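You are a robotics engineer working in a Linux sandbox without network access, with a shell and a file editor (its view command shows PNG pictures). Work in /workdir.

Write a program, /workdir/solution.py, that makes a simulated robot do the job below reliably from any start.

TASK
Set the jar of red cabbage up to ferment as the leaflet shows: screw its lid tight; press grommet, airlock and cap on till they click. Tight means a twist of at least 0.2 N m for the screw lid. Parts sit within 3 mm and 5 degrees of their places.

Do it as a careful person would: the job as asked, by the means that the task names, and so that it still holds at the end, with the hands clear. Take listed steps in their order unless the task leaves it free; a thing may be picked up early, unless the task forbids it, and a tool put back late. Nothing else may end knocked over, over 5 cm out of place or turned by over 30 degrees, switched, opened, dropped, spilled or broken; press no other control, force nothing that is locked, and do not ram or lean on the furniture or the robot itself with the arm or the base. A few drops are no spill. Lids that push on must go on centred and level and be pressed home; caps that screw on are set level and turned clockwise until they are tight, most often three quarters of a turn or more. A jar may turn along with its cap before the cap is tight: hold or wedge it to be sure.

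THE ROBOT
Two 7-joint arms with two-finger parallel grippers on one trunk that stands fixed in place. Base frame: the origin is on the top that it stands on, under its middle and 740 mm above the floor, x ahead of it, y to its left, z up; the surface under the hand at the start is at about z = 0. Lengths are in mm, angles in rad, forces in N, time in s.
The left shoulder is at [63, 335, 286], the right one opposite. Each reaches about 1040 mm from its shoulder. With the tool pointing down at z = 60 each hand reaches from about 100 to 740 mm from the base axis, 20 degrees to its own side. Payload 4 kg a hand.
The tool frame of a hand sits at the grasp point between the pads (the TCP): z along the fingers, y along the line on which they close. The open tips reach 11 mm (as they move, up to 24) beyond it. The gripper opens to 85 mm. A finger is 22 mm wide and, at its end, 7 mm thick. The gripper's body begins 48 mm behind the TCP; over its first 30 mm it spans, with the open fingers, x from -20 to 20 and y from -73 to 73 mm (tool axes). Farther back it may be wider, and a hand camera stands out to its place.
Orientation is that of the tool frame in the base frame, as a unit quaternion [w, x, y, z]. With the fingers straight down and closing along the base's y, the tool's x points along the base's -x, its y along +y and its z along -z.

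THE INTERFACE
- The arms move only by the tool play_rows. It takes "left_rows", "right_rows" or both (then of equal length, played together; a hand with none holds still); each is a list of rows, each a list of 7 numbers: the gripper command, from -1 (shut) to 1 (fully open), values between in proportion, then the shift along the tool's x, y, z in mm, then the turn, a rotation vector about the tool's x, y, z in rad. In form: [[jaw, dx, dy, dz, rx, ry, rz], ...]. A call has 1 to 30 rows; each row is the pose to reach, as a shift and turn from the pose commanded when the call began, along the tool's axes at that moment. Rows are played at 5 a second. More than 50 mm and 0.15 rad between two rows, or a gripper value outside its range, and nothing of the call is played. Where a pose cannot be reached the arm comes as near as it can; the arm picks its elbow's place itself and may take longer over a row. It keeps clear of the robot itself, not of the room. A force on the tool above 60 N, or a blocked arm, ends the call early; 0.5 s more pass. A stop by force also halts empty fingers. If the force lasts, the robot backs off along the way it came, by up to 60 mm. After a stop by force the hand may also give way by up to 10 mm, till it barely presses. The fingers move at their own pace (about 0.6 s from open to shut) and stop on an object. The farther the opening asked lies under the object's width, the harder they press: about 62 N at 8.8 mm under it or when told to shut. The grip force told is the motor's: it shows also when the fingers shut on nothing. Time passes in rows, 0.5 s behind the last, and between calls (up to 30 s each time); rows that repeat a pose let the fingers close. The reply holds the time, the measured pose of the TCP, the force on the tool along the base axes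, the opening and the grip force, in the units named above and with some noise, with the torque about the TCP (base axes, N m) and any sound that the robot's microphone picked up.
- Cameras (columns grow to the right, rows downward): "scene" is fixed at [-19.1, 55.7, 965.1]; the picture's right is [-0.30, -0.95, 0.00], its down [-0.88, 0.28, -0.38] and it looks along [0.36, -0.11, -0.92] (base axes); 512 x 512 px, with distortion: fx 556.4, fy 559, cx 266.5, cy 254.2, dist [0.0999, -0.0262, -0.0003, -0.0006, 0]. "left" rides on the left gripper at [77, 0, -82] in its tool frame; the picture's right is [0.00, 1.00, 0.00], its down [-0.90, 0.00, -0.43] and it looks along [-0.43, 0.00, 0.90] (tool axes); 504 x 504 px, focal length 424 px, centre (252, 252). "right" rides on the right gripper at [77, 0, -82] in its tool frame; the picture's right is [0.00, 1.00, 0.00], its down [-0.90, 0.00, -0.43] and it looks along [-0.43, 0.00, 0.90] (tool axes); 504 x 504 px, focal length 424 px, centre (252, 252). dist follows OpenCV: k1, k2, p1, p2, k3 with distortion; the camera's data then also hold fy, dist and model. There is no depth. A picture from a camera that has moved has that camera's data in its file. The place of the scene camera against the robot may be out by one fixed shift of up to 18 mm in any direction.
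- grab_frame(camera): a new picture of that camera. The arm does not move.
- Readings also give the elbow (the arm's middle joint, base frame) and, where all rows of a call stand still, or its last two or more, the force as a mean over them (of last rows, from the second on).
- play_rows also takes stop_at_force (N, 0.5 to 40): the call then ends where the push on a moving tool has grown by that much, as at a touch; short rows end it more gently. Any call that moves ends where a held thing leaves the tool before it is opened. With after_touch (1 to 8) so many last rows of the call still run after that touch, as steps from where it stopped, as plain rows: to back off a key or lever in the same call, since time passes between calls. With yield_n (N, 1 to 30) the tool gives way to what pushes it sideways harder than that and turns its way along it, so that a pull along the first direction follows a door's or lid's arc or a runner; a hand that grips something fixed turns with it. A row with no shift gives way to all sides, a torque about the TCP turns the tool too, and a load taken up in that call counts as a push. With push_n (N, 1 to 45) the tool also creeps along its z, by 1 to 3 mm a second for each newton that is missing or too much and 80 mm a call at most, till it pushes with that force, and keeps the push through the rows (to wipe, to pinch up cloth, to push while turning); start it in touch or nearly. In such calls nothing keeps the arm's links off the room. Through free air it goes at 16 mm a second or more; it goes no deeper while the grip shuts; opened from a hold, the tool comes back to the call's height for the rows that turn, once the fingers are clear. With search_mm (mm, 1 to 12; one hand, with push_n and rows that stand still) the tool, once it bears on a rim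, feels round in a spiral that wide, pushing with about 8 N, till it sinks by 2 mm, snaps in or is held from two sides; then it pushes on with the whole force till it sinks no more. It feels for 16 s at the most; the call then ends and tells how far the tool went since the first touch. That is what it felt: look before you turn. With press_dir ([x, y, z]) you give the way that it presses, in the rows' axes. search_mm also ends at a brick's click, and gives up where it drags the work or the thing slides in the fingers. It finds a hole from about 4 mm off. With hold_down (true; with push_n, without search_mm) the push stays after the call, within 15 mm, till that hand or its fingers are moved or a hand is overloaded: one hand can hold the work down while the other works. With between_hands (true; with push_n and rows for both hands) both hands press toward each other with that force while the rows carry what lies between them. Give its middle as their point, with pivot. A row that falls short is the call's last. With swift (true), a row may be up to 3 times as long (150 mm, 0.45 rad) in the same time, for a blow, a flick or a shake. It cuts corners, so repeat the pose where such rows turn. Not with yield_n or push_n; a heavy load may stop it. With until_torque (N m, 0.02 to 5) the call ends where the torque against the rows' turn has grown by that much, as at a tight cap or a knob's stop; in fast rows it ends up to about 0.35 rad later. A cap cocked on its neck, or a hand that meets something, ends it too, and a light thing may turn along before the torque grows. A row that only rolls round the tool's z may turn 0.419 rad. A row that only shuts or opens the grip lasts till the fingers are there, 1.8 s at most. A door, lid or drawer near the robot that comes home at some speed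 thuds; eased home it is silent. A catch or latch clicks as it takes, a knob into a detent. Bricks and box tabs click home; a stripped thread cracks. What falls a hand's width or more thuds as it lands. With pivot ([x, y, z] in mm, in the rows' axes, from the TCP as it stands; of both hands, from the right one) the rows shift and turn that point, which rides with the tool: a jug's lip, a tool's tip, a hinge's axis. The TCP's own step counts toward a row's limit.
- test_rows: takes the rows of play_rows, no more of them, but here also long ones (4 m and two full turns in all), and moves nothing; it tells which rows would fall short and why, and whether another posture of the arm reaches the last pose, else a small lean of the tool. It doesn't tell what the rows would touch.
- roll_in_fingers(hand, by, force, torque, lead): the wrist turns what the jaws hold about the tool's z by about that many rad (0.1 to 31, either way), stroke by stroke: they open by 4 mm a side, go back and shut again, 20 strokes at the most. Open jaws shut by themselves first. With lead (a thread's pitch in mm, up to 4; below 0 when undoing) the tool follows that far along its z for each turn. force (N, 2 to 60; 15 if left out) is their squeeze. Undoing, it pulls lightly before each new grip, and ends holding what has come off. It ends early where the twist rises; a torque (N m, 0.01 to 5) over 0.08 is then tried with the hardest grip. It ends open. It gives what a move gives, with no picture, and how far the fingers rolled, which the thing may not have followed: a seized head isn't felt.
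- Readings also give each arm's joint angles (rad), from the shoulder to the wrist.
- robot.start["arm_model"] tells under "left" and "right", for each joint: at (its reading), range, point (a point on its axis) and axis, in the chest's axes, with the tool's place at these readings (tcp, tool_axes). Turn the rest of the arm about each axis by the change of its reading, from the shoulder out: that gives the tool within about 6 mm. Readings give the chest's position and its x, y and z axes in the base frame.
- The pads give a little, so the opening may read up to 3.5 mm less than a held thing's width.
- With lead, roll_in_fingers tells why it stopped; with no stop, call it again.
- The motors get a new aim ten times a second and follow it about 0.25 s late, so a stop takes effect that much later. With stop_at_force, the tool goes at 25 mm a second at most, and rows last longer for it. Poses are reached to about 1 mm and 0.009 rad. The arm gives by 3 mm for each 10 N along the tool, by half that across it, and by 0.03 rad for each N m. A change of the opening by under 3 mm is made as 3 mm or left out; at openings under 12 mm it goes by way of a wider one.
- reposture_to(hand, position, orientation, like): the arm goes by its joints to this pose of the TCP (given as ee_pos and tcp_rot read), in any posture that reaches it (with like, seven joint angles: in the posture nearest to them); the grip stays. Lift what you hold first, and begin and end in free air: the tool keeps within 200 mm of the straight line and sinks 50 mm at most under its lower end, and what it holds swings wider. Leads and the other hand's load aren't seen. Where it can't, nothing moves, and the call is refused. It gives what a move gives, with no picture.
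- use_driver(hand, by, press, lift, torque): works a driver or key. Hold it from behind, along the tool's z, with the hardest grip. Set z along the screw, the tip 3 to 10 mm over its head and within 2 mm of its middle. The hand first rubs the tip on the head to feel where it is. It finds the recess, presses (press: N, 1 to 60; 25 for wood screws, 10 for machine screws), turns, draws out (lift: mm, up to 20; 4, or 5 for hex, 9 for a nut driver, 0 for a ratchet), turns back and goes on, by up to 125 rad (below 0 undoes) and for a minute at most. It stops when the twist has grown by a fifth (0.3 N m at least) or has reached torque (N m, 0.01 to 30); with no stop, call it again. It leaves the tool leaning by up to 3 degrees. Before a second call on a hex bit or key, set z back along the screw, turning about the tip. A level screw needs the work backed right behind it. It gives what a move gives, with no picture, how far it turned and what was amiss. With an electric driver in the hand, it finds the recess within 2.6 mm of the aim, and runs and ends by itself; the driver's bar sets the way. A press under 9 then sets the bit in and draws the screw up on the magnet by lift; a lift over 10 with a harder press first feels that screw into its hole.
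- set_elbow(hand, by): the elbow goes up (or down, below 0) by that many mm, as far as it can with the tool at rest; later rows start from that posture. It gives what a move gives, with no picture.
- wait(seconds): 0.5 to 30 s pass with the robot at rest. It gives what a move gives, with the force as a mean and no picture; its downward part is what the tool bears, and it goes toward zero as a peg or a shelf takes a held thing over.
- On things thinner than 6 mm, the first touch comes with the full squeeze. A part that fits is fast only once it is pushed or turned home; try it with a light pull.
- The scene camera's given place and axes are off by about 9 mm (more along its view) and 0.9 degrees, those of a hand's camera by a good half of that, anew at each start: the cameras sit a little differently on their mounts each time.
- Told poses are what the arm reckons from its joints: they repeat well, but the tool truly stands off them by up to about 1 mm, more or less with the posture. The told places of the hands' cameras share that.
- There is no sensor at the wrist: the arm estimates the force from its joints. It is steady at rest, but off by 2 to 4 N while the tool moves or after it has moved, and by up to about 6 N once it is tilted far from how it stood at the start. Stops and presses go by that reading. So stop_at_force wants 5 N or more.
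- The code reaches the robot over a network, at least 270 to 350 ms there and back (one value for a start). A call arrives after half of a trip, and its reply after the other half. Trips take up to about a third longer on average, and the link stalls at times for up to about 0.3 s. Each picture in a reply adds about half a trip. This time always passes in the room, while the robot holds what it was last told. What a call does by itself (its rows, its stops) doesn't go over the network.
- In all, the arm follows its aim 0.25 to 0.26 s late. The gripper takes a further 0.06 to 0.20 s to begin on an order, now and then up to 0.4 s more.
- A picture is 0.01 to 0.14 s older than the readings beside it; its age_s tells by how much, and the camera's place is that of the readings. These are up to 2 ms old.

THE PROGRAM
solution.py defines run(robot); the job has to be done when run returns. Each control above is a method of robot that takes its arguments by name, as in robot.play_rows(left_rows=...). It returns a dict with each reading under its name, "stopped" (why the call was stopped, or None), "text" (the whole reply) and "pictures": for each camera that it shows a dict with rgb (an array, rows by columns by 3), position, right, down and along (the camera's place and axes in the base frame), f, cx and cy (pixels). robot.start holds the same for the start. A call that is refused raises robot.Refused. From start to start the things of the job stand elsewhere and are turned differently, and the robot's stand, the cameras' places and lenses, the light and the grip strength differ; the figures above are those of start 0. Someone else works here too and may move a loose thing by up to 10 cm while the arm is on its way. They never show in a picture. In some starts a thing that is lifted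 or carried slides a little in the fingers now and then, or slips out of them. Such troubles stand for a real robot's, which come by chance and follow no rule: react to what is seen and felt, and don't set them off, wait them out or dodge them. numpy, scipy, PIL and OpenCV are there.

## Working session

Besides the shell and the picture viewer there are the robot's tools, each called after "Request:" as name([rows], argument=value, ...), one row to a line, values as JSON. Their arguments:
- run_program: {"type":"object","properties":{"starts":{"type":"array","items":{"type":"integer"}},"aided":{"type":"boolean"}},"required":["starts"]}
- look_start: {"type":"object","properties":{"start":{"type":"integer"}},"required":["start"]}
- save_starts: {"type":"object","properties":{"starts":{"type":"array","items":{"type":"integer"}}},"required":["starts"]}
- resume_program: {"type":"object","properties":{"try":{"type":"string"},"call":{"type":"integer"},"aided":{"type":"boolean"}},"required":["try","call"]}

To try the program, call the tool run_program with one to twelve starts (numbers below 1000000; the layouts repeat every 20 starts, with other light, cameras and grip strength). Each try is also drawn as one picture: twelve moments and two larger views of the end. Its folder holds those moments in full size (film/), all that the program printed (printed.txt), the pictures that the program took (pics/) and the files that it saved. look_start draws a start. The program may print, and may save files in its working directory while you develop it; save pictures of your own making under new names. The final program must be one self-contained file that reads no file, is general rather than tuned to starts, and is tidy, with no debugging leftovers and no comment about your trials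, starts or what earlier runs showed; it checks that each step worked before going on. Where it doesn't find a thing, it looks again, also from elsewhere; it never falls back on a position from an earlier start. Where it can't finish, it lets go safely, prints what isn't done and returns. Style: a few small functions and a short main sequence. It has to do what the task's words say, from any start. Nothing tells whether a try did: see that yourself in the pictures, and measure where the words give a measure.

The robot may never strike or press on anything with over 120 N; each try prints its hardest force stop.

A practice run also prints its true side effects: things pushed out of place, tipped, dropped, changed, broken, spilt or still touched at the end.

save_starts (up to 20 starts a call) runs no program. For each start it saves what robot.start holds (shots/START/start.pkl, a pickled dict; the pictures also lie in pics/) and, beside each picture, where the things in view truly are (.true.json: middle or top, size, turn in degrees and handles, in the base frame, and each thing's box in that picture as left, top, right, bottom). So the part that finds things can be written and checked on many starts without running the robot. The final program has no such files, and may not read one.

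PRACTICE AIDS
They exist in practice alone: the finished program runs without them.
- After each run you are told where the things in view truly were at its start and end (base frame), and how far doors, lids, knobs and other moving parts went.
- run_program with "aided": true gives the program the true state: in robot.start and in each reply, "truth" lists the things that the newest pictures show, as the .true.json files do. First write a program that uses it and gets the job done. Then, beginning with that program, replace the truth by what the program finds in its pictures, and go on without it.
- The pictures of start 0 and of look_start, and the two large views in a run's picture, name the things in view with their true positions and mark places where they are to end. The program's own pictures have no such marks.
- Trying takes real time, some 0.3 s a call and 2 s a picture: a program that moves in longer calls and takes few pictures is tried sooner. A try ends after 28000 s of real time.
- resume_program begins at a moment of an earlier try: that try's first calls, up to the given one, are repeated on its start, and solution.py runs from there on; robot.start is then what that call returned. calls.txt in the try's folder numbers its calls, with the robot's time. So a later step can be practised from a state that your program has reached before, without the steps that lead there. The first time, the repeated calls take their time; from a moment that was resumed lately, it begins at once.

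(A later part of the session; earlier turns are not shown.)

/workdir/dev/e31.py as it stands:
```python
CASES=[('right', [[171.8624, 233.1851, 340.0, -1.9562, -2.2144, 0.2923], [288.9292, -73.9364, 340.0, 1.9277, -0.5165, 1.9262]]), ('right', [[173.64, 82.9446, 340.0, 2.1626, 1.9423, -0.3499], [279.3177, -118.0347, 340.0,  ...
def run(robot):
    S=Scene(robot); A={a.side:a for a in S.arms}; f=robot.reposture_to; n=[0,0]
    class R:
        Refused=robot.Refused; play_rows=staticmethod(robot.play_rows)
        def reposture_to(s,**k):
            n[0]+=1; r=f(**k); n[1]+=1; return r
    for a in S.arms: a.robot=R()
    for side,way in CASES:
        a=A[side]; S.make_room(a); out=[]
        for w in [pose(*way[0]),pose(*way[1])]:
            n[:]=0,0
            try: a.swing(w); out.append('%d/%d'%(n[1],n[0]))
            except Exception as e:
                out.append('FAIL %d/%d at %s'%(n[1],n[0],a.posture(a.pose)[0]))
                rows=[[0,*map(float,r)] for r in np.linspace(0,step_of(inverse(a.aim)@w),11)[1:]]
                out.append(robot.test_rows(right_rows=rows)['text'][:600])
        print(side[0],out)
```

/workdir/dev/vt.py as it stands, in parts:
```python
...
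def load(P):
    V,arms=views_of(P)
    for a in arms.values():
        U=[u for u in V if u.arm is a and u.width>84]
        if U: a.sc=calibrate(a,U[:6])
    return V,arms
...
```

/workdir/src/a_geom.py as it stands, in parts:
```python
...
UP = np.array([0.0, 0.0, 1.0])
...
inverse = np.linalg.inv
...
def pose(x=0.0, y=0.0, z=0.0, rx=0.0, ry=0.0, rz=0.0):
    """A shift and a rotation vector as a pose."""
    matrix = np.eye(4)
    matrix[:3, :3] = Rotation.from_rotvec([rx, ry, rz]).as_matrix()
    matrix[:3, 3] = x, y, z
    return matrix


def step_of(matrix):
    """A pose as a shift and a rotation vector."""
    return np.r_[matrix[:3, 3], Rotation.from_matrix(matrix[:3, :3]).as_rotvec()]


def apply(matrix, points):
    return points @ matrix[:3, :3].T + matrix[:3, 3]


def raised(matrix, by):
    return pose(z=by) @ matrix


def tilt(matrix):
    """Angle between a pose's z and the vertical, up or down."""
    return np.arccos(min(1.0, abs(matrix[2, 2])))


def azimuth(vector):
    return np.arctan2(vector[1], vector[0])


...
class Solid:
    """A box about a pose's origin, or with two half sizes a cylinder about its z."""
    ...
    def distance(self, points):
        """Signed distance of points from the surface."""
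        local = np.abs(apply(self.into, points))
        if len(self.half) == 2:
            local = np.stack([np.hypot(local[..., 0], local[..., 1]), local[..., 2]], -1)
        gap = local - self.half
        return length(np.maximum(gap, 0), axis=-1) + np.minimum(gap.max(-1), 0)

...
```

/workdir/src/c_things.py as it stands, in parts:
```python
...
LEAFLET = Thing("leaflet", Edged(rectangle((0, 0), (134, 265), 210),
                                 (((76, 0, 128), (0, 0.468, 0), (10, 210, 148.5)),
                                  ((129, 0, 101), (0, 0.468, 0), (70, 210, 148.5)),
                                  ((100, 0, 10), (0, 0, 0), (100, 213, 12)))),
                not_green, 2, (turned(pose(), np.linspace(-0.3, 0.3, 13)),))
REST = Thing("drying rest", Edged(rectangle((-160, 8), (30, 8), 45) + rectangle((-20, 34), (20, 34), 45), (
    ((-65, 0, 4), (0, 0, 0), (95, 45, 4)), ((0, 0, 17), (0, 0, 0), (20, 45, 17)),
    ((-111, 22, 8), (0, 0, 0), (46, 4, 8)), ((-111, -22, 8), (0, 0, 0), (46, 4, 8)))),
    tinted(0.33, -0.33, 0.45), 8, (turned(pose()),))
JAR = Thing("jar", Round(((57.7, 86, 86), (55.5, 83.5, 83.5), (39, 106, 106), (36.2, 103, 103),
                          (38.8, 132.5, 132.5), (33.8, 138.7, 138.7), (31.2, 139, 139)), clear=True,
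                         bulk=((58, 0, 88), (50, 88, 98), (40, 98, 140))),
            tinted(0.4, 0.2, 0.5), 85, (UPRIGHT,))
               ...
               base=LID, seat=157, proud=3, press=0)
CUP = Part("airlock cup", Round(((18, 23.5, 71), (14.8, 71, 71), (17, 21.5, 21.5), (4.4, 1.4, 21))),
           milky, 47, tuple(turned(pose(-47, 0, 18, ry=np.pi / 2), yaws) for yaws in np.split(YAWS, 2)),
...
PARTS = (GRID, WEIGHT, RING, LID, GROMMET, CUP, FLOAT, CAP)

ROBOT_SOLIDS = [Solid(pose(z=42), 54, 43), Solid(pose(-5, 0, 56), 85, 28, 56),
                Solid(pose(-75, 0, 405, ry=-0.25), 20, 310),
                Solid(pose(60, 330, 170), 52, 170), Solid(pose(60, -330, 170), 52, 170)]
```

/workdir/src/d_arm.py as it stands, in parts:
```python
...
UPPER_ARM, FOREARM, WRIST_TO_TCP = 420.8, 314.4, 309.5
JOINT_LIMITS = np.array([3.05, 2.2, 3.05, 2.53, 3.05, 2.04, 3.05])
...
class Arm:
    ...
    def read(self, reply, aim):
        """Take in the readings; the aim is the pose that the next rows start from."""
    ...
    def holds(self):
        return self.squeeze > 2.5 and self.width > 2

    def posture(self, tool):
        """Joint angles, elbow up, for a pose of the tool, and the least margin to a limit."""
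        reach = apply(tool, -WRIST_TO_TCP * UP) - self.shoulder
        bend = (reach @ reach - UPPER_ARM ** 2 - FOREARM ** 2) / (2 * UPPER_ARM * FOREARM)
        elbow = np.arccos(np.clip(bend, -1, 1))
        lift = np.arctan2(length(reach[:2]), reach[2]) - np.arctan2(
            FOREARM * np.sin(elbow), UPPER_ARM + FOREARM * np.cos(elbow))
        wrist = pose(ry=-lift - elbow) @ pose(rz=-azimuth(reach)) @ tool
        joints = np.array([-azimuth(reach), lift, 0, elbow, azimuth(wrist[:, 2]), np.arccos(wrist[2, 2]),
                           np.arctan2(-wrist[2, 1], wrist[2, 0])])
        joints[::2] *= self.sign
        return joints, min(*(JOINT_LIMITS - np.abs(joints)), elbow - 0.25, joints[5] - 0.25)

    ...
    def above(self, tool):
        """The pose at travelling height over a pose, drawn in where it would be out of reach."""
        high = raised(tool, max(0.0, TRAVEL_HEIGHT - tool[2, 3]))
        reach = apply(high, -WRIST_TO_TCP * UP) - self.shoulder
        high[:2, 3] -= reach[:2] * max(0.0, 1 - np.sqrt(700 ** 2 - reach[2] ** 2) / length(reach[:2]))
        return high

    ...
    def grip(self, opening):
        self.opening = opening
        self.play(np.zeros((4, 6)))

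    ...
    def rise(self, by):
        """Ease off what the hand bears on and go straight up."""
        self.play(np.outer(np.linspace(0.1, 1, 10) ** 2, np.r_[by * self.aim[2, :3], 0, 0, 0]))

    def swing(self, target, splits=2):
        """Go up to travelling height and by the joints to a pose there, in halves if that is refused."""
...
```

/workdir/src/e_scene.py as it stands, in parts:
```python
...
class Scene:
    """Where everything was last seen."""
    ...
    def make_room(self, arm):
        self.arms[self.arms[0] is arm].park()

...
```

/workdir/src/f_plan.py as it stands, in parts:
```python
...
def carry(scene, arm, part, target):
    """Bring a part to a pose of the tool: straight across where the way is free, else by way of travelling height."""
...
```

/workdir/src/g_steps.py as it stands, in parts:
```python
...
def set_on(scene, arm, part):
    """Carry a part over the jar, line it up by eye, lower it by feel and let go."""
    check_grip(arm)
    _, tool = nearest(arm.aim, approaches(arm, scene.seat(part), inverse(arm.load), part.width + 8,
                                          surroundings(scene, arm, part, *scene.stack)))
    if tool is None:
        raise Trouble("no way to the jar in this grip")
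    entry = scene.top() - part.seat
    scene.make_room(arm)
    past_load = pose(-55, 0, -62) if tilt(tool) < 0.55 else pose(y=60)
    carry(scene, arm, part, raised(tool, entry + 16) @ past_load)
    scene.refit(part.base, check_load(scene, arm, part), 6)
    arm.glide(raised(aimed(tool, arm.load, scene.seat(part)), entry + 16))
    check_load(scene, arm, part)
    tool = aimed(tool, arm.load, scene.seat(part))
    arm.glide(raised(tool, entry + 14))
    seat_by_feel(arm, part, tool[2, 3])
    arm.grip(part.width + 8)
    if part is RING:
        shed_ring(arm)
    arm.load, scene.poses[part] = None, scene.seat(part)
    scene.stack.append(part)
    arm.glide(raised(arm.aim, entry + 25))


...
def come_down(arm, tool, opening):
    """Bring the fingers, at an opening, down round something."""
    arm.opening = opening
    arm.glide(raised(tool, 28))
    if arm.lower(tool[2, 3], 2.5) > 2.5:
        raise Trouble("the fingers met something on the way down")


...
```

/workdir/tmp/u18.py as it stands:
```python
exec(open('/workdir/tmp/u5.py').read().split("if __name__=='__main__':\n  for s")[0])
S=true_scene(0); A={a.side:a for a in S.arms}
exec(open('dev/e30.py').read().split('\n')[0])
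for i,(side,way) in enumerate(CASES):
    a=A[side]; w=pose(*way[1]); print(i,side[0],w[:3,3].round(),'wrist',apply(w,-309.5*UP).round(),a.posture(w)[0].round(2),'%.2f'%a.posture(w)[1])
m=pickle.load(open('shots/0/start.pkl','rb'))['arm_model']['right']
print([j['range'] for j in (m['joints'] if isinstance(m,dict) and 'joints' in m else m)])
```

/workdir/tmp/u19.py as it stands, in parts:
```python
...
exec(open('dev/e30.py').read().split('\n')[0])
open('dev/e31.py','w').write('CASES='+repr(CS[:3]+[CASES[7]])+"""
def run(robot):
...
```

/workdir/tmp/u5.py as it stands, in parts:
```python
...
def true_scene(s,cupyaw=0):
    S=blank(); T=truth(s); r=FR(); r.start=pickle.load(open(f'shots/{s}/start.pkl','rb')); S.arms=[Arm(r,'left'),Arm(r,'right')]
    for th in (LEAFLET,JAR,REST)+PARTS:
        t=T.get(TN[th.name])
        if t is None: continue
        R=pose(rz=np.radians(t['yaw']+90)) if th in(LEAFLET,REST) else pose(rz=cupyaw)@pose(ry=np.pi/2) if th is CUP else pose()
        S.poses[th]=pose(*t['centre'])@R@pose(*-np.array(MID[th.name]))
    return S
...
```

```bash
cd /workdir && python - <<'EOF'
import sys; sys.path.insert(0,'dev'); from ed import *
sub('src/c_things.py','''ROBOT_SOLIDS = [Solid(pose(z=42), 54, 43), Solid(pose(-5, 0, 56), 85, 28, 56),
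                Solid(pose(-75, 0, 405, ry=-0.25), 20, 310),
''','''POLE = Solid(pose(-75, 0, 405, ry=-0.25), 20, 310)
ROBOT_SOLIDS = [POLE, Solid(pose(z=42), 54, 43), Solid(pose(-5, 0, 56), 85, 28, 56),
''')
sub('src/d_arm.py','''        return joints, min(*(JOINT_LIMITS - np.abs(joints)), elbow - 0.25, joints[5] - 0.25)''','''        forearm = np.linspace(apply(pose(rz=azimuth(reach)) @ pose(ry=lift), UPPER_ARM * UP), reach, 12)
        off_pole = POLE.distance(self.shoulder + forearm).min() / 100 - 0.5
        return joints, min(*(JOINT_LIMITS - np.abs(joints)), elbow - 0.25, joints[5] - 0.25, off_pole)''')
sub('src/d_arm.py','and the least margin to a limit."""','and the least margin to a limit or to the pole."""')
sub('src/g_steps.py','''    past_load = pose(-55, 0, -62) if tilt(tool) < 0.55 else pose(y=60)
    carry(scene, arm, part, raised(tool, entry + 16) @ past_load)
''','''    asides = [pose(-55, 0, -62)] if tilt(tool) < 0.55 else [pose(y=60), pose(y=-60)]
    carry(scene, arm, part, max((raised(tool, entry + 16) @ aside for aside in asides),
                                key=lambda stop: min(arm.posture(stop)[1], arm.posture(arm.above(stop))[1])))
''')
EOF
python tmp/u18.py 2>/dev/null | cut -c1-110
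cat > tmp/u20.py <<'EOF'
exec(open('/workdir/tmp/u5.py').read().split("if __name__=='__main__':\n  for s")[0])
BY={t.name:t for t in (LEAFLET,JAR,REST)+PARTS}
P=pickle.load(open(f'runs/035_start7/pics.pkl','rb')); p=[p for p in P if any(f[0]=='airlock cup' for f in p.get('fits',[]))][1]
S=true_scene(7); S.poses={BY[n]:w for n,w in p['poses'].items()}; S.stack=[BY[n] for n in p['stack']]; S.misses=[]
tool=np.eye(4); tool[:3,:3]=p['R']; tool[:3,3]=p['p']-[0,0,30]
exec(open('dev/e31.py').read().split('\n')[0]); C1=CASES[:3]
exec(open('dev/e30.py').read().split('\n')[0]); C1+=[CASES[i] for i in (1,9,12)]
open('dev/e32.py','w').write('TOOL=%r\nCASES=%r'%(step_of(tool).round(4).tolist(),C1)+"""
def run(robot):
    S=Scene(robot); a=S.arms[1]; f=robot.reposture_to; n=[]
    class R:
        Refused=robot.Refused; play_rows=staticmethod(robot.play_rows)
        def reposture_to(s,**k):
            n.append(0); r=f(**k); n[-1]=1; return r
    a.robot=R(); S.make_room(a); tool=pose(*TOOL)
    a.swing(a.above(tool)); come_down(a,tool,50); a.grip(32); print(a.width,a.squeeze); a.rise(60)
    for side,way in CASES:
        out=[]
        for w in [pose(*way[0]),pose(*way[1])]:
            n.clear()
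            try: a.swing(w); out.append(str(n))
            except Exception as e:
                out.append('FAIL %s at %s'%(n,a.posture(a.pose)[0]))
                rows=[[0,*map(float,r)] for r in np.linspace(0,step_of(inverse(a.aim)@w),11)[1:]]
                out.append(robot.test_rows(right_rows=rows)['text'][:300])
        print(out,a.holds())
""")
EOF
python tmp/u20.py && dev/exp.sh dev/e32.py && python -c "import solution; print(len(solution.CASES))"
```

```text
0 r [253. -50. 340.] wrist [-15. 105. 340.] [ 1.74  0.71 -0.    1.87  0.96  1.92 -2.69] 0.12
1 r [306. 110. 340.] wrist [  7. 190. 340.] [ 1.67  0.83 -0.    1.57  1.3   1.81  0.71] 0.23
2 r [269.  10. 340.] wrist [-29.  90. 340.] [ 1.78  0.69 -0.    1.91  1.16  1.81 -2.65] 0.02
3 r [253. -50. 340.] wrist [-15. 105. 340.] [ 1.74  0.71 -0.    1.87  0.96  1.92 -2.69] 0.12
4 l [231. -82. 340.] wrist [311. 216. 340.] [ 0.42  0.53  0.    2.41 -1.73  1.54  2.94] 0.11
5 l [334. -92. 340.] wrist [  82. -159.  507.] [ 1.52  0.52  0.    1.52  0.97  1.48 -2.08] 0.56
6 l [223. -60. 340.] wrist [353. 166. 507.] [ 0.51  0.21  0.    2.02 -1.09  1.25  2.15] 0.51
7 r [225. -90. 340.] wrist [-43.  65. 340.] [ 1.83  0.66 -0.    1.98  0.85  1.91 -2.78] -0.20
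8 r [225. -90. 340.] wrist [-43.  65. 340.] [ 1.83  0.66 -0.    1.98  0.85  1.91 -2.78] -0.20
9 r [313.  54. 340.] wrist [ 45. 209. 340.] [ 1.6   0.85 -0.    1.5   1.16  1.95  0.7 ] 0.09
10 l [224. -66. 340.] wrist [304. 232. 340.] [ 0.38  0.52  0.    2.45 -1.69  1.55  2.97] 0.08
11 l [224. -66. 340.] wrist [304. 232. 340.] [ 0.38  0.52  0.    2.45 -1.69  1.55  2.97] 0.08
12 r [290. -75. 340.] wrist [ 64.  55. 507.] [ 1.56  0.31 -0.    1.87  0.82  1.6  -2.34] 0.44
13 l [381. -89. 340.] wrist [528. 165. 438.] [ 0.34  0.62  0.    1.6  -1.21  1.52 -0.9 ] 0.52
14 r [306. 110. 340.] wrist [  7. 190. 340.] [ 1.67  0.83 -0.    1.57  1.3   1.81  0.71] 0.23
6
```

Request:
run_program(starts=[7], aided=true)

```text
start 7: the program ran to its end; ended at 145 s after 46 calls; force stops 0; side effects: pickle airlock is still touched; picture: runs/038_start7/film.png
truly, at the start (base frame, mm): jar of red cabbage middle [332.0, -30.0, 70.0], turned -96.0 degrees; press grid middle [327.0, -224.0, 16.0], turned 162.0 degrees; stoneware weight middle [454.0, -225.0, 13.0], turned 5.0 degrees; sealing ring middle [191.0, 99.0, 19.0], turned -89.0 degrees; float middle [351.0, 204.0, 17.0], turned -148.0 degrees; screw lid middle [161.0, -118.0, 22.0], turned -126.0 degrees; grommet middle [302.0, 75.0, 36.0], turned -89.0 degrees; airlock cup middle [174.0, 239.0, 18.0], turned 97.0 degrees; airlock cap middle [273.0, 218.0, 8.0], turned 98.0 degrees; leaflet middle [529.0, 80.0, 133.0], turned -90.0 degrees; drying rest middle [236.0, 100.0, 17.0], turned -89.0 degrees; leaflet middle [721.0, 130.0, 133.0], turned 90.0 degrees
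truly, at the end (base frame, mm): jar of red cabbage middle [332.0, -30.0, 70.0], turned -96.0 degrees; press grid middle [327.0, -224.0, 16.0], turned 162.0 degrees; stoneware weight middle [454.0, -225.0, 13.0], turned 5.0 degrees; sealing ring middle [191.0, 99.0, 19.0], turned -89.0 degrees; float middle [351.0, 204.0, 17.0], turned -148.0 degrees; screw lid middle [161.0, -118.0, 22.0], turned -126.0 degrees; grommet middle [302.0, 75.0, 36.0], turned -89.0 degrees; airlock cup middle [296.0, -78.0, 321.0], turned 132.0 degrees; airlock cap middle [273.0, 218.0, 8.0], turned 98.0 degrees; drying rest middle [236.0, 100.0, 17.0], turned -89.0 degrees; leaflet middle [529.0, 80.0, 133.0], turned -90.0 degrees
35.6 18.5
['[1]', '[0, 1, 1]'] True
['[0, 1, 1]', '[0, 1, 1]'] True
['[0, 1, 1]', '[0, 1, 1]'] True
['[0, 1, 1]', '[0, 1, 0, 1, 1]'] True
['[0, 1, 0, 1, 1]', '[0, 0, 1, 1, 1]'] True
['[1]', '[0, 1, 1]'] True
```

```bash
cd /workdir && wc -l src/*.py && cat build.sh
```

```text
   94 src/a_geom.py
  243 src/b_vision.py
  102 src/c_things.py
  133 src/d_arm.py
  162 src/e_scene.py
   98 src/f_plan.py
  319 src/g_steps.py
 1151 total
#!/bin/sh
# build.sh [dev]  -> solution.py
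cd /workdir; cat src/[a-g]_*.py > solution.py
[ "$1" = dev ] && cat dev/log.py >> solution.py
python -c "import ast;ast.parse(open('solution.py').read())" && wc -l solution.py
```

```bash
cd /workdir && cat src/a_geom.py src/b_vision.py
```

```text
"""Set a jar of red cabbage up to ferment: grid, weight, ring, lid, grommet, airlock, float, cap.

Lengths are in mm, angles in rad and forces in N. A pose is a 4 x 4 matrix, in the base frame
unless said otherwise. A part's own z is its axis, pointing up as it sits on the jar.
"""
import copy
from dataclasses import dataclass

import cv2
import numpy as np
from scipy.spatial.transform import Rotation

UP = np.array([0.0, 0.0, 1.0])
YAWS = np.arange(24) * np.pi / 12
inverse = np.linalg.inv
length = np.linalg.norm


class Trouble(Exception):
    """A step did not work out."""


class Missing(Trouble):
    """A thing was not to be seen from anywhere."""


# ---------------------------------------------------------------- geometry

def pose(x=0.0, y=0.0, z=0.0, rx=0.0, ry=0.0, rz=0.0):
    """A shift and a rotation vector as a pose."""
    matrix = np.eye(4)
    matrix[:3, :3] = Rotation.from_rotvec([rx, ry, rz]).as_matrix()
    matrix[:3, 3] = x, y, z
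    return matrix


def step_of(matrix):
    """A pose as a shift and a rotation vector."""
    return np.r_[matrix[:3, 3], Rotation.from_matrix(matrix[:3, :3]).as_rotvec()]


def apply(matrix, points):
    return points @ matrix[:3, :3].T + matrix[:3, 3]


def raised(matrix, by):
    return pose(z=by) @ matrix


def tilt(matrix):
    """Angle between a pose's z and the vertical, up or down."""
    return np.arccos(min(1.0, abs(matrix[2, 2])))


def azimuth(vector):
    return np.arctan2(vector[1], vector[0])


def pointing(place, yaw, lean=0.0):
    """Tool pose: fingers down, camera towards yaw; lean tips the wrist away from the camera's side."""
    return pose(*place, rz=yaw) @ pose(ry=-lean) @ pose(rx=np.pi)


def fingertip(opening):
    """How far the fingertips reach beyond the TCP."""
    return 0.92 * np.sqrt(57.15 ** 2 - (opening / 2 - 4.9) ** 2) - 28.6


class Solid:
    """A box about a pose's origin, or with two half sizes a cylinder about its z."""

    def __init__(self, where, *half):
        self.into, self.half = inverse(where), np.array(half, float)

    def distance(self, points):
        """Signed distance of points from the surface."""
        local = np.abs(apply(self.into, points))
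        if len(self.half) == 2:
            local = np.stack([np.hypot(local[..., 0], local[..., 1]), local[..., 2]], -1)
        gap = local - self.half
        return length(np.maximum(gap, 0), axis=-1) + np.minimum(gap.max(-1), 0)

    def blocks(self, points, eye):
        """Whether it lies between each point and the eye."""
        start = apply(self.into, points)
        ray = apply(self.into, eye) - start + 1e-9
        middles, spans = -start / ray, (self.half[[0, -2, -1]] - 0.3) / np.abs(ray)
        if len(self.half) == 2:
            rate = np.sum(ray[..., :2] ** 2, -1, keepdims=True)
            middles[..., :2] = -np.sum((start * ray)[..., :2], -1, keepdims=True) / rate
            room = (self.half[0] - 0.3) ** 2 - np.sum((start + middles * ray)[..., :2] ** 2, -1, keepdims=True)
            spans[..., :2] = np.sqrt(np.maximum(room, 0) / rate)
        return np.maximum((middles - spans).max(-1), 0) < np.minimum((middles + spans).min(-1), 1)


# ---------------------------------------------------------------- shapes

@dataclass(frozen=True)
class Round:
    """Cylinders (radius, from z, to z) on one axis; one of no height is just a rim."""
    cylinders: tuple
    clear: bool = False
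    bulk: tuple = ()
    hollow: float = -1.0

    def solids(self, where):
        return [Solid(where @ pose(z=(low + high) / 2), radius, (high - low) / 2)
                for radius, low, high in self.bulk or self.cylinders if high > low]

    def outline(self, eye):
        """Points on the edges that face the eye, and the edges' directions."""
        points, tangents = [], []
        for radius, low, high in self.cylinders:
            angles = np.linspace(0, 2 * np.pi, int(16 + 1.5 * radius), endpoint=False)
            out = np.column_stack([np.cos(angles), np.sin(angles), 0 * angles])
            for z, open_face in {low: eye[2] < low, high: eye[2] > high}.items():
                seen = out[(out @ eye > radius) | open_face | self.clear]
                points.append(radius * seen + z * UP)
                tangents.append(np.cross(UP, seen))
            if length(eye[:2]) > radius:
                heights = np.arange(low + 2, high - 1, 2.5)[:, None] * UP
                for angle in azimuth(eye) + np.array([-1, 1]) * np.arccos(radius / length(eye[:2])):
                    points.append(heights + radius * np.array([np.cos(angle), np.sin(angle), 0]))
                    tangents.append(0 * heights + UP)
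        return np.vstack(points), np.vstack(tangents)


class Hoop(Round):
    """A thin ring, whose outline runs on both sides of its wall."""

    def outline(self, eye):
        (radius, low, high), = self.cylinders
        angles = np.linspace(0, 2 * np.pi, 90, endpoint=False)
        out = np.column_stack([np.cos(angles), np.sin(angles), 0 * angles])
        core, tangents = (radius + self.hollow) / 2 * out + (low + high) / 2 * UP, np.cross(UP, out)
        across = np.cross(tangents, eye - core)
        across /= length(across, axis=1, keepdims=True)
        halves = [np.sum(across * out, 1) * (radius - self.hollow) / 2, across[:, 2] * (high - low) / 2]
        across *= length(halves, 1.5, axis=0)[:, None]
        return np.vstack([core + across, core - across]), np.vstack([tangents, tangents])


@dataclass(frozen=True)
class Edged:
    """Straight edges, each given by its two ends, and boxes (middle, turn, half sizes)."""
    edges: list
    boxes: tuple = ()
    clear: bool = False
    hollow: float = -1.0

    def solids(self, where):
        return [Solid(where @ pose(*middle, *turned), *half) for middle, turned, half in self.boxes]

    def outline(self, eye):
        starts, ends = np.array(self.edges, float).transpose(1, 0, 2)
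        shares = np.linspace(0.1, 0.9, 16)[:, None, None]
        tangents = (ends - starts) / length(ends - starts, axis=1, keepdims=True)
        return (starts + shares * (ends - starts)).reshape(-1, 3), np.tile(tangents, (16, 1))


def rectangle(near, far, half_width):
    """The four edges of a rectangle from a near (x, z) to a far one."""
    corners = [(x, side * half_width, z) for (x, z), side in ((near, -1), (near, 1), (far, 1), (far, -1))]
    return list(zip(corners, corners[1:] + corners[:1]))


PADS = Edged([tuple((x, side * y, z) for x, y, z in edge) for side in (-1, 1) for edge in (
    ((-10.8, 42.6, 7.5), (-10.8, 42.6, -21.7)), ((-7.8, 42.6, 10.5), (7.8, 42.6, 10.5)),
    ((10.8, 44.2, 8.5), (10.8, 44.2, -26.7)), ((10.8, 49.35, 8.5), (10.8, 49.35, -26.7)),
    ((10.8, 44.2, 7.55), (10.8, 49.35, 7.55)), ((10.8, 44.2, -26.7), (10.8, 49.35, -26.7)))])


def finger_solids(tool, opening):
    tip = fingertip(opening)
    return [Solid(tool @ pose(0, side * (opening / 2 + thick / 2), tip - behind), wide, thick / 2, long)
            for side in (-1, 1) for wide, thick, behind, long in ((11.5, 8, 18.5, 19), (8, 15, 30, 18), (12, 26, 55, 20))]


# ---------------------------------------------------------------- vision

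def edge_field(image):
    """At each pixel, cos and sin of twice the edge's direction, scaled to about 1 on a clean edge."""
    dx, dy = (np.atleast_3d(cv2.Sobel(image, cv2.CV_32F, *order, scale=0.125)) for order in ((1, 0), (0, 1)))
    xx, yy, xy = (dx * dx).sum(2), (dy * dy).sum(2), (dx * dy).sum(2)
    around = cv2.GaussianBlur(xx + yy, (0, 0), 2.0)
    return np.dstack([xx - yy, 2 * xy]) / (2 * around + 1.5e-3)[..., None]


class View:
    """A picture of a hand's camera, with the place it was taken from."""

    def __init__(self, arm, picture):
        self.arm, self.fingers = arm, finger_solids(arm.pose, arm.width)
        self.told = np.eye(4)
        self.told[:3] = np.column_stack([picture[key] for key in ("right", "down", "along", "position")])
        self.told_mount = inverse(arm.pose) @ self.told
        self.focal, self.centre = picture["f"], np.array([picture["cx"], picture["cy"]])
        self.shades = cv2.GaussianBlur(np.log(np.float32(picture["rgb"]) + 16), (0, 0), 0.7)
        self.edges = edge_field(self.shades)

    @property
    def tool(self):
        return self.told @ inverse(self.arm.told_mount)

    @property
    def camera(self):
        return self.tool @ self.arm.mount

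    def project(self, points):
        local = apply(inverse(self.camera), points)
        return self.centre + self.focal * local[..., :2] / np.maximum(local[..., 2:], 1.0)

    def sees(self, points, solids):
        """Which points are in the picture and behind neither a finger nor a solid."""
        pixels, eye = self.project(points), self.camera[:3, 3]
        seen = np.all((pixels > 3) & (pixels < np.array(self.shades.shape[1::-1]) - 4), axis=-1)
        for solid in (self.fingers + solids) * bool(seen.any()):
            seen[seen] = ~solid.blocks(points[seen], eye)
        return seen

    def tints(self, colour, points, solids):
        """A measure of colour at those of the points that are seen."""
        columns, rows = np.int32(self.project(points[self.sees(points, solids)]) + 0.5).T
        return colour(self.shades)[rows, columns]


def moved(frame, step):
    """The motion that a shift along a frame's axes and a turn round them make."""
    return frame @ pose(*step) @ inverse(frame)


def trace(shape, where, frame, view, hiders):
    """A shape's visible outline in a view: pixels, edge directions and how the pixels follow a frame's moves."""
    points, tangents = shape.outline(apply(inverse(where), view.camera[:3, 3]))
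    seen = view.sees(apply(where, points), hiders + ([] if shape.clear else shape.solids(where)))
    points, tangents = apply(where, points[seen]), tangents[seen] @ where[:3, :3].T
    pixels = view.project(points)
    along = view.project(points + 0.1 * tangents) - pixels
    angle = 2 * np.arctan2(along[:, 0], -along[:, 1])
    slopes = [view.project(apply(moved(frame, nudge), points)) - pixels for nudge in 1e-4 * np.eye(6)]
    return pixels, np.column_stack([np.cos(angle), np.sin(angle)]), np.array(slopes) * 1e4


def align(sightings, spread, rounds):
    """The step, within about spread, that lays outlines best on edges, and the share of them borne out.

    A sighting is a shape, its pose, the frame along and round whose axes it moves, a view and what may hide it.
    """
    dice, spread = np.random.default_rng(0), np.array(spread, float)
    mean, scatter = np.zeros(6), np.diag(spread)
    for count in range(rounds):
        if count % 3 == 0:
            origin, traces = mean, [(view, *trace(shape, moved(frame, mean) @ where, frame, view, hiders))
                                    for shape, where, frame, view, hiders in sightings]
        total = sum(len(pixels) for _, pixels, _, _ in traces)
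        if total < 20:
            return np.zeros(6), 0.0
        offsets = dice.normal(size=(1500 if count < 2 else 300, 6)) @ scatter
        scores = np.zeros(len(offsets))
        for view, pixels, directions, slopes in traces:
            if len(pixels):
                moves = np.tensordot(offsets, slopes, 1)
                blur = float(np.clip(0.15 * moves.std(), 0.01, 3.0))
                spots = np.float32(pixels + moves + np.tensordot(mean - origin, slopes, 1))
                found = cv2.remap(cv2.GaussianBlur(view.edges, (0, 0), blur), spots, None, cv2.INTER_LINEAR)
                scores += np.einsum("kni,ni->k", found, directions) * np.hypot(1, blur) / (total + 12 * len(traces))
        stray = np.sum(((mean + offsets) / (spread + 1e-9)) ** 2, axis=1)
        best = offsets[np.argsort(0.002 * stray - scores)[:20]]
        mean = mean + best.mean(0)
        scatter = np.linalg.qr(np.vstack([(best - best.mean(0)) / np.sqrt(20), 0.3 * scatter]))[1]
    return mean, float(scores.max())


def fit(shape, where, frame, spread, views, hiders, rounds=12):
    """Move a shape along and round a frame's axes till its outline lies on edges; gives its pose and score."""
    step, score = align([(shape, where, frame, view, hiders) for view in views], spread, rounds)
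    return moved(frame, step) @ where, score


def calibrate(arm, views):
    """Find where the camera really sits on the hand, from the open fingers' pads in its pictures."""
    arm.mount = arm.told_mount = views[0].told_mount @ pose(
        *np.mean([step_of(inverse(views[0].told_mount) @ view.told_mount) for view in views], 0))
    still = copy.copy(views[0])
    still.edges, still.fingers = np.median([view.edges for view in views], 0), []
    pads, score = fit(PADS, still.tool, still.tool, (4, 4, 6, 0.005, 0.005, 0.005), [still], [], rounds=21)
    arm.mount = inverse(pads) @ still.camera
    return score


MAP_STEP = 3.0


def lattice(x_from, x_to, y_to):
    x, y = np.meshgrid(np.arange(x_from, x_to, MAP_STEP), np.arange(-y_to, y_to, MAP_STEP))
    return np.dstack([x, y, 0 * x])


MAP = lattice(-60, 600, 504)


def level_map(views, colour, height, hiders):
    """A measure of colour drawn on a level plane and averaged over the views, and where it is known."""
    total, count = np.zeros((2, *MAP.shape[:2]), np.float32)
    for view in views:
        seen = view.sees(MAP[::2, ::2] + height * UP, hiders).repeat(2, 0).repeat(2, 1)
        pixels = np.float32(view.project(MAP + height * UP))
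        total += seen * cv2.remap(colour(view.shades), pixels, None, cv2.INTER_LINEAR, None, cv2.BORDER_REPLICATE)
        count += seen
    return total / np.maximum(count, 1), np.float32(count > 0)


def zone_mean(layer, known, zone):
    """At each cell of a map, its mean over a zone round that cell; NaN where too little of the zone is known."""
    shown, total = (cv2.filter2D(values, -1, np.float32(zone / zone.sum()), borderType=cv2.BORDER_CONSTANT)
                    for values in (known, layer))
    return np.where(shown > 0.5, total / np.maximum(shown, 0.5), np.nan)


def likely_poses(thing, attitudes, views, hiders):
    """Poses at which the thing's plan stands out best in its colour from an even ground, each with the contrast."""
    height = apply(attitudes[0], thing.face * UP)[2] - 0.5
    colour, known = level_map(views, thing.colour, height, hiders)
    patch, contrasts = lattice(-228, 229, 228) + height * UP, []
    for attitude in attitudes:
        away = thing.shape.solids(attitude)[0].distance(patch)
        away = np.maximum(away, thing.shape.hollow - length(patch[..., :2], axis=-1))
        ground, squares = (zone_mean(layer, known, (away > 3) & (away < 12)) for layer in (colour, colour ** 2))
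        unevenness = 0.7 * np.sqrt(np.abs(squares - ground ** 2)) * isinstance(thing.shape, Round)
        contrasts.append(np.nan_to_num(zone_mean(colour, known, away < 0.5) - ground - unevenness, nan=-1.0))
    contrast, poses = np.max(contrasts, 0), []
    floor = contrast.max() / 2.5
    while len(poses) < 6 and contrast.max() > floor:
        cell = np.unravel_index(contrast.argmax(), contrast.shape)
        poses.append((pose(*MAP[cell]) @ attitudes[np.argmax([layer[cell] for layer in contrasts])], contrast[cell]))
        contrast[length(MAP - MAP[cell], axis=-1) < 35] = -1
    return poses
```

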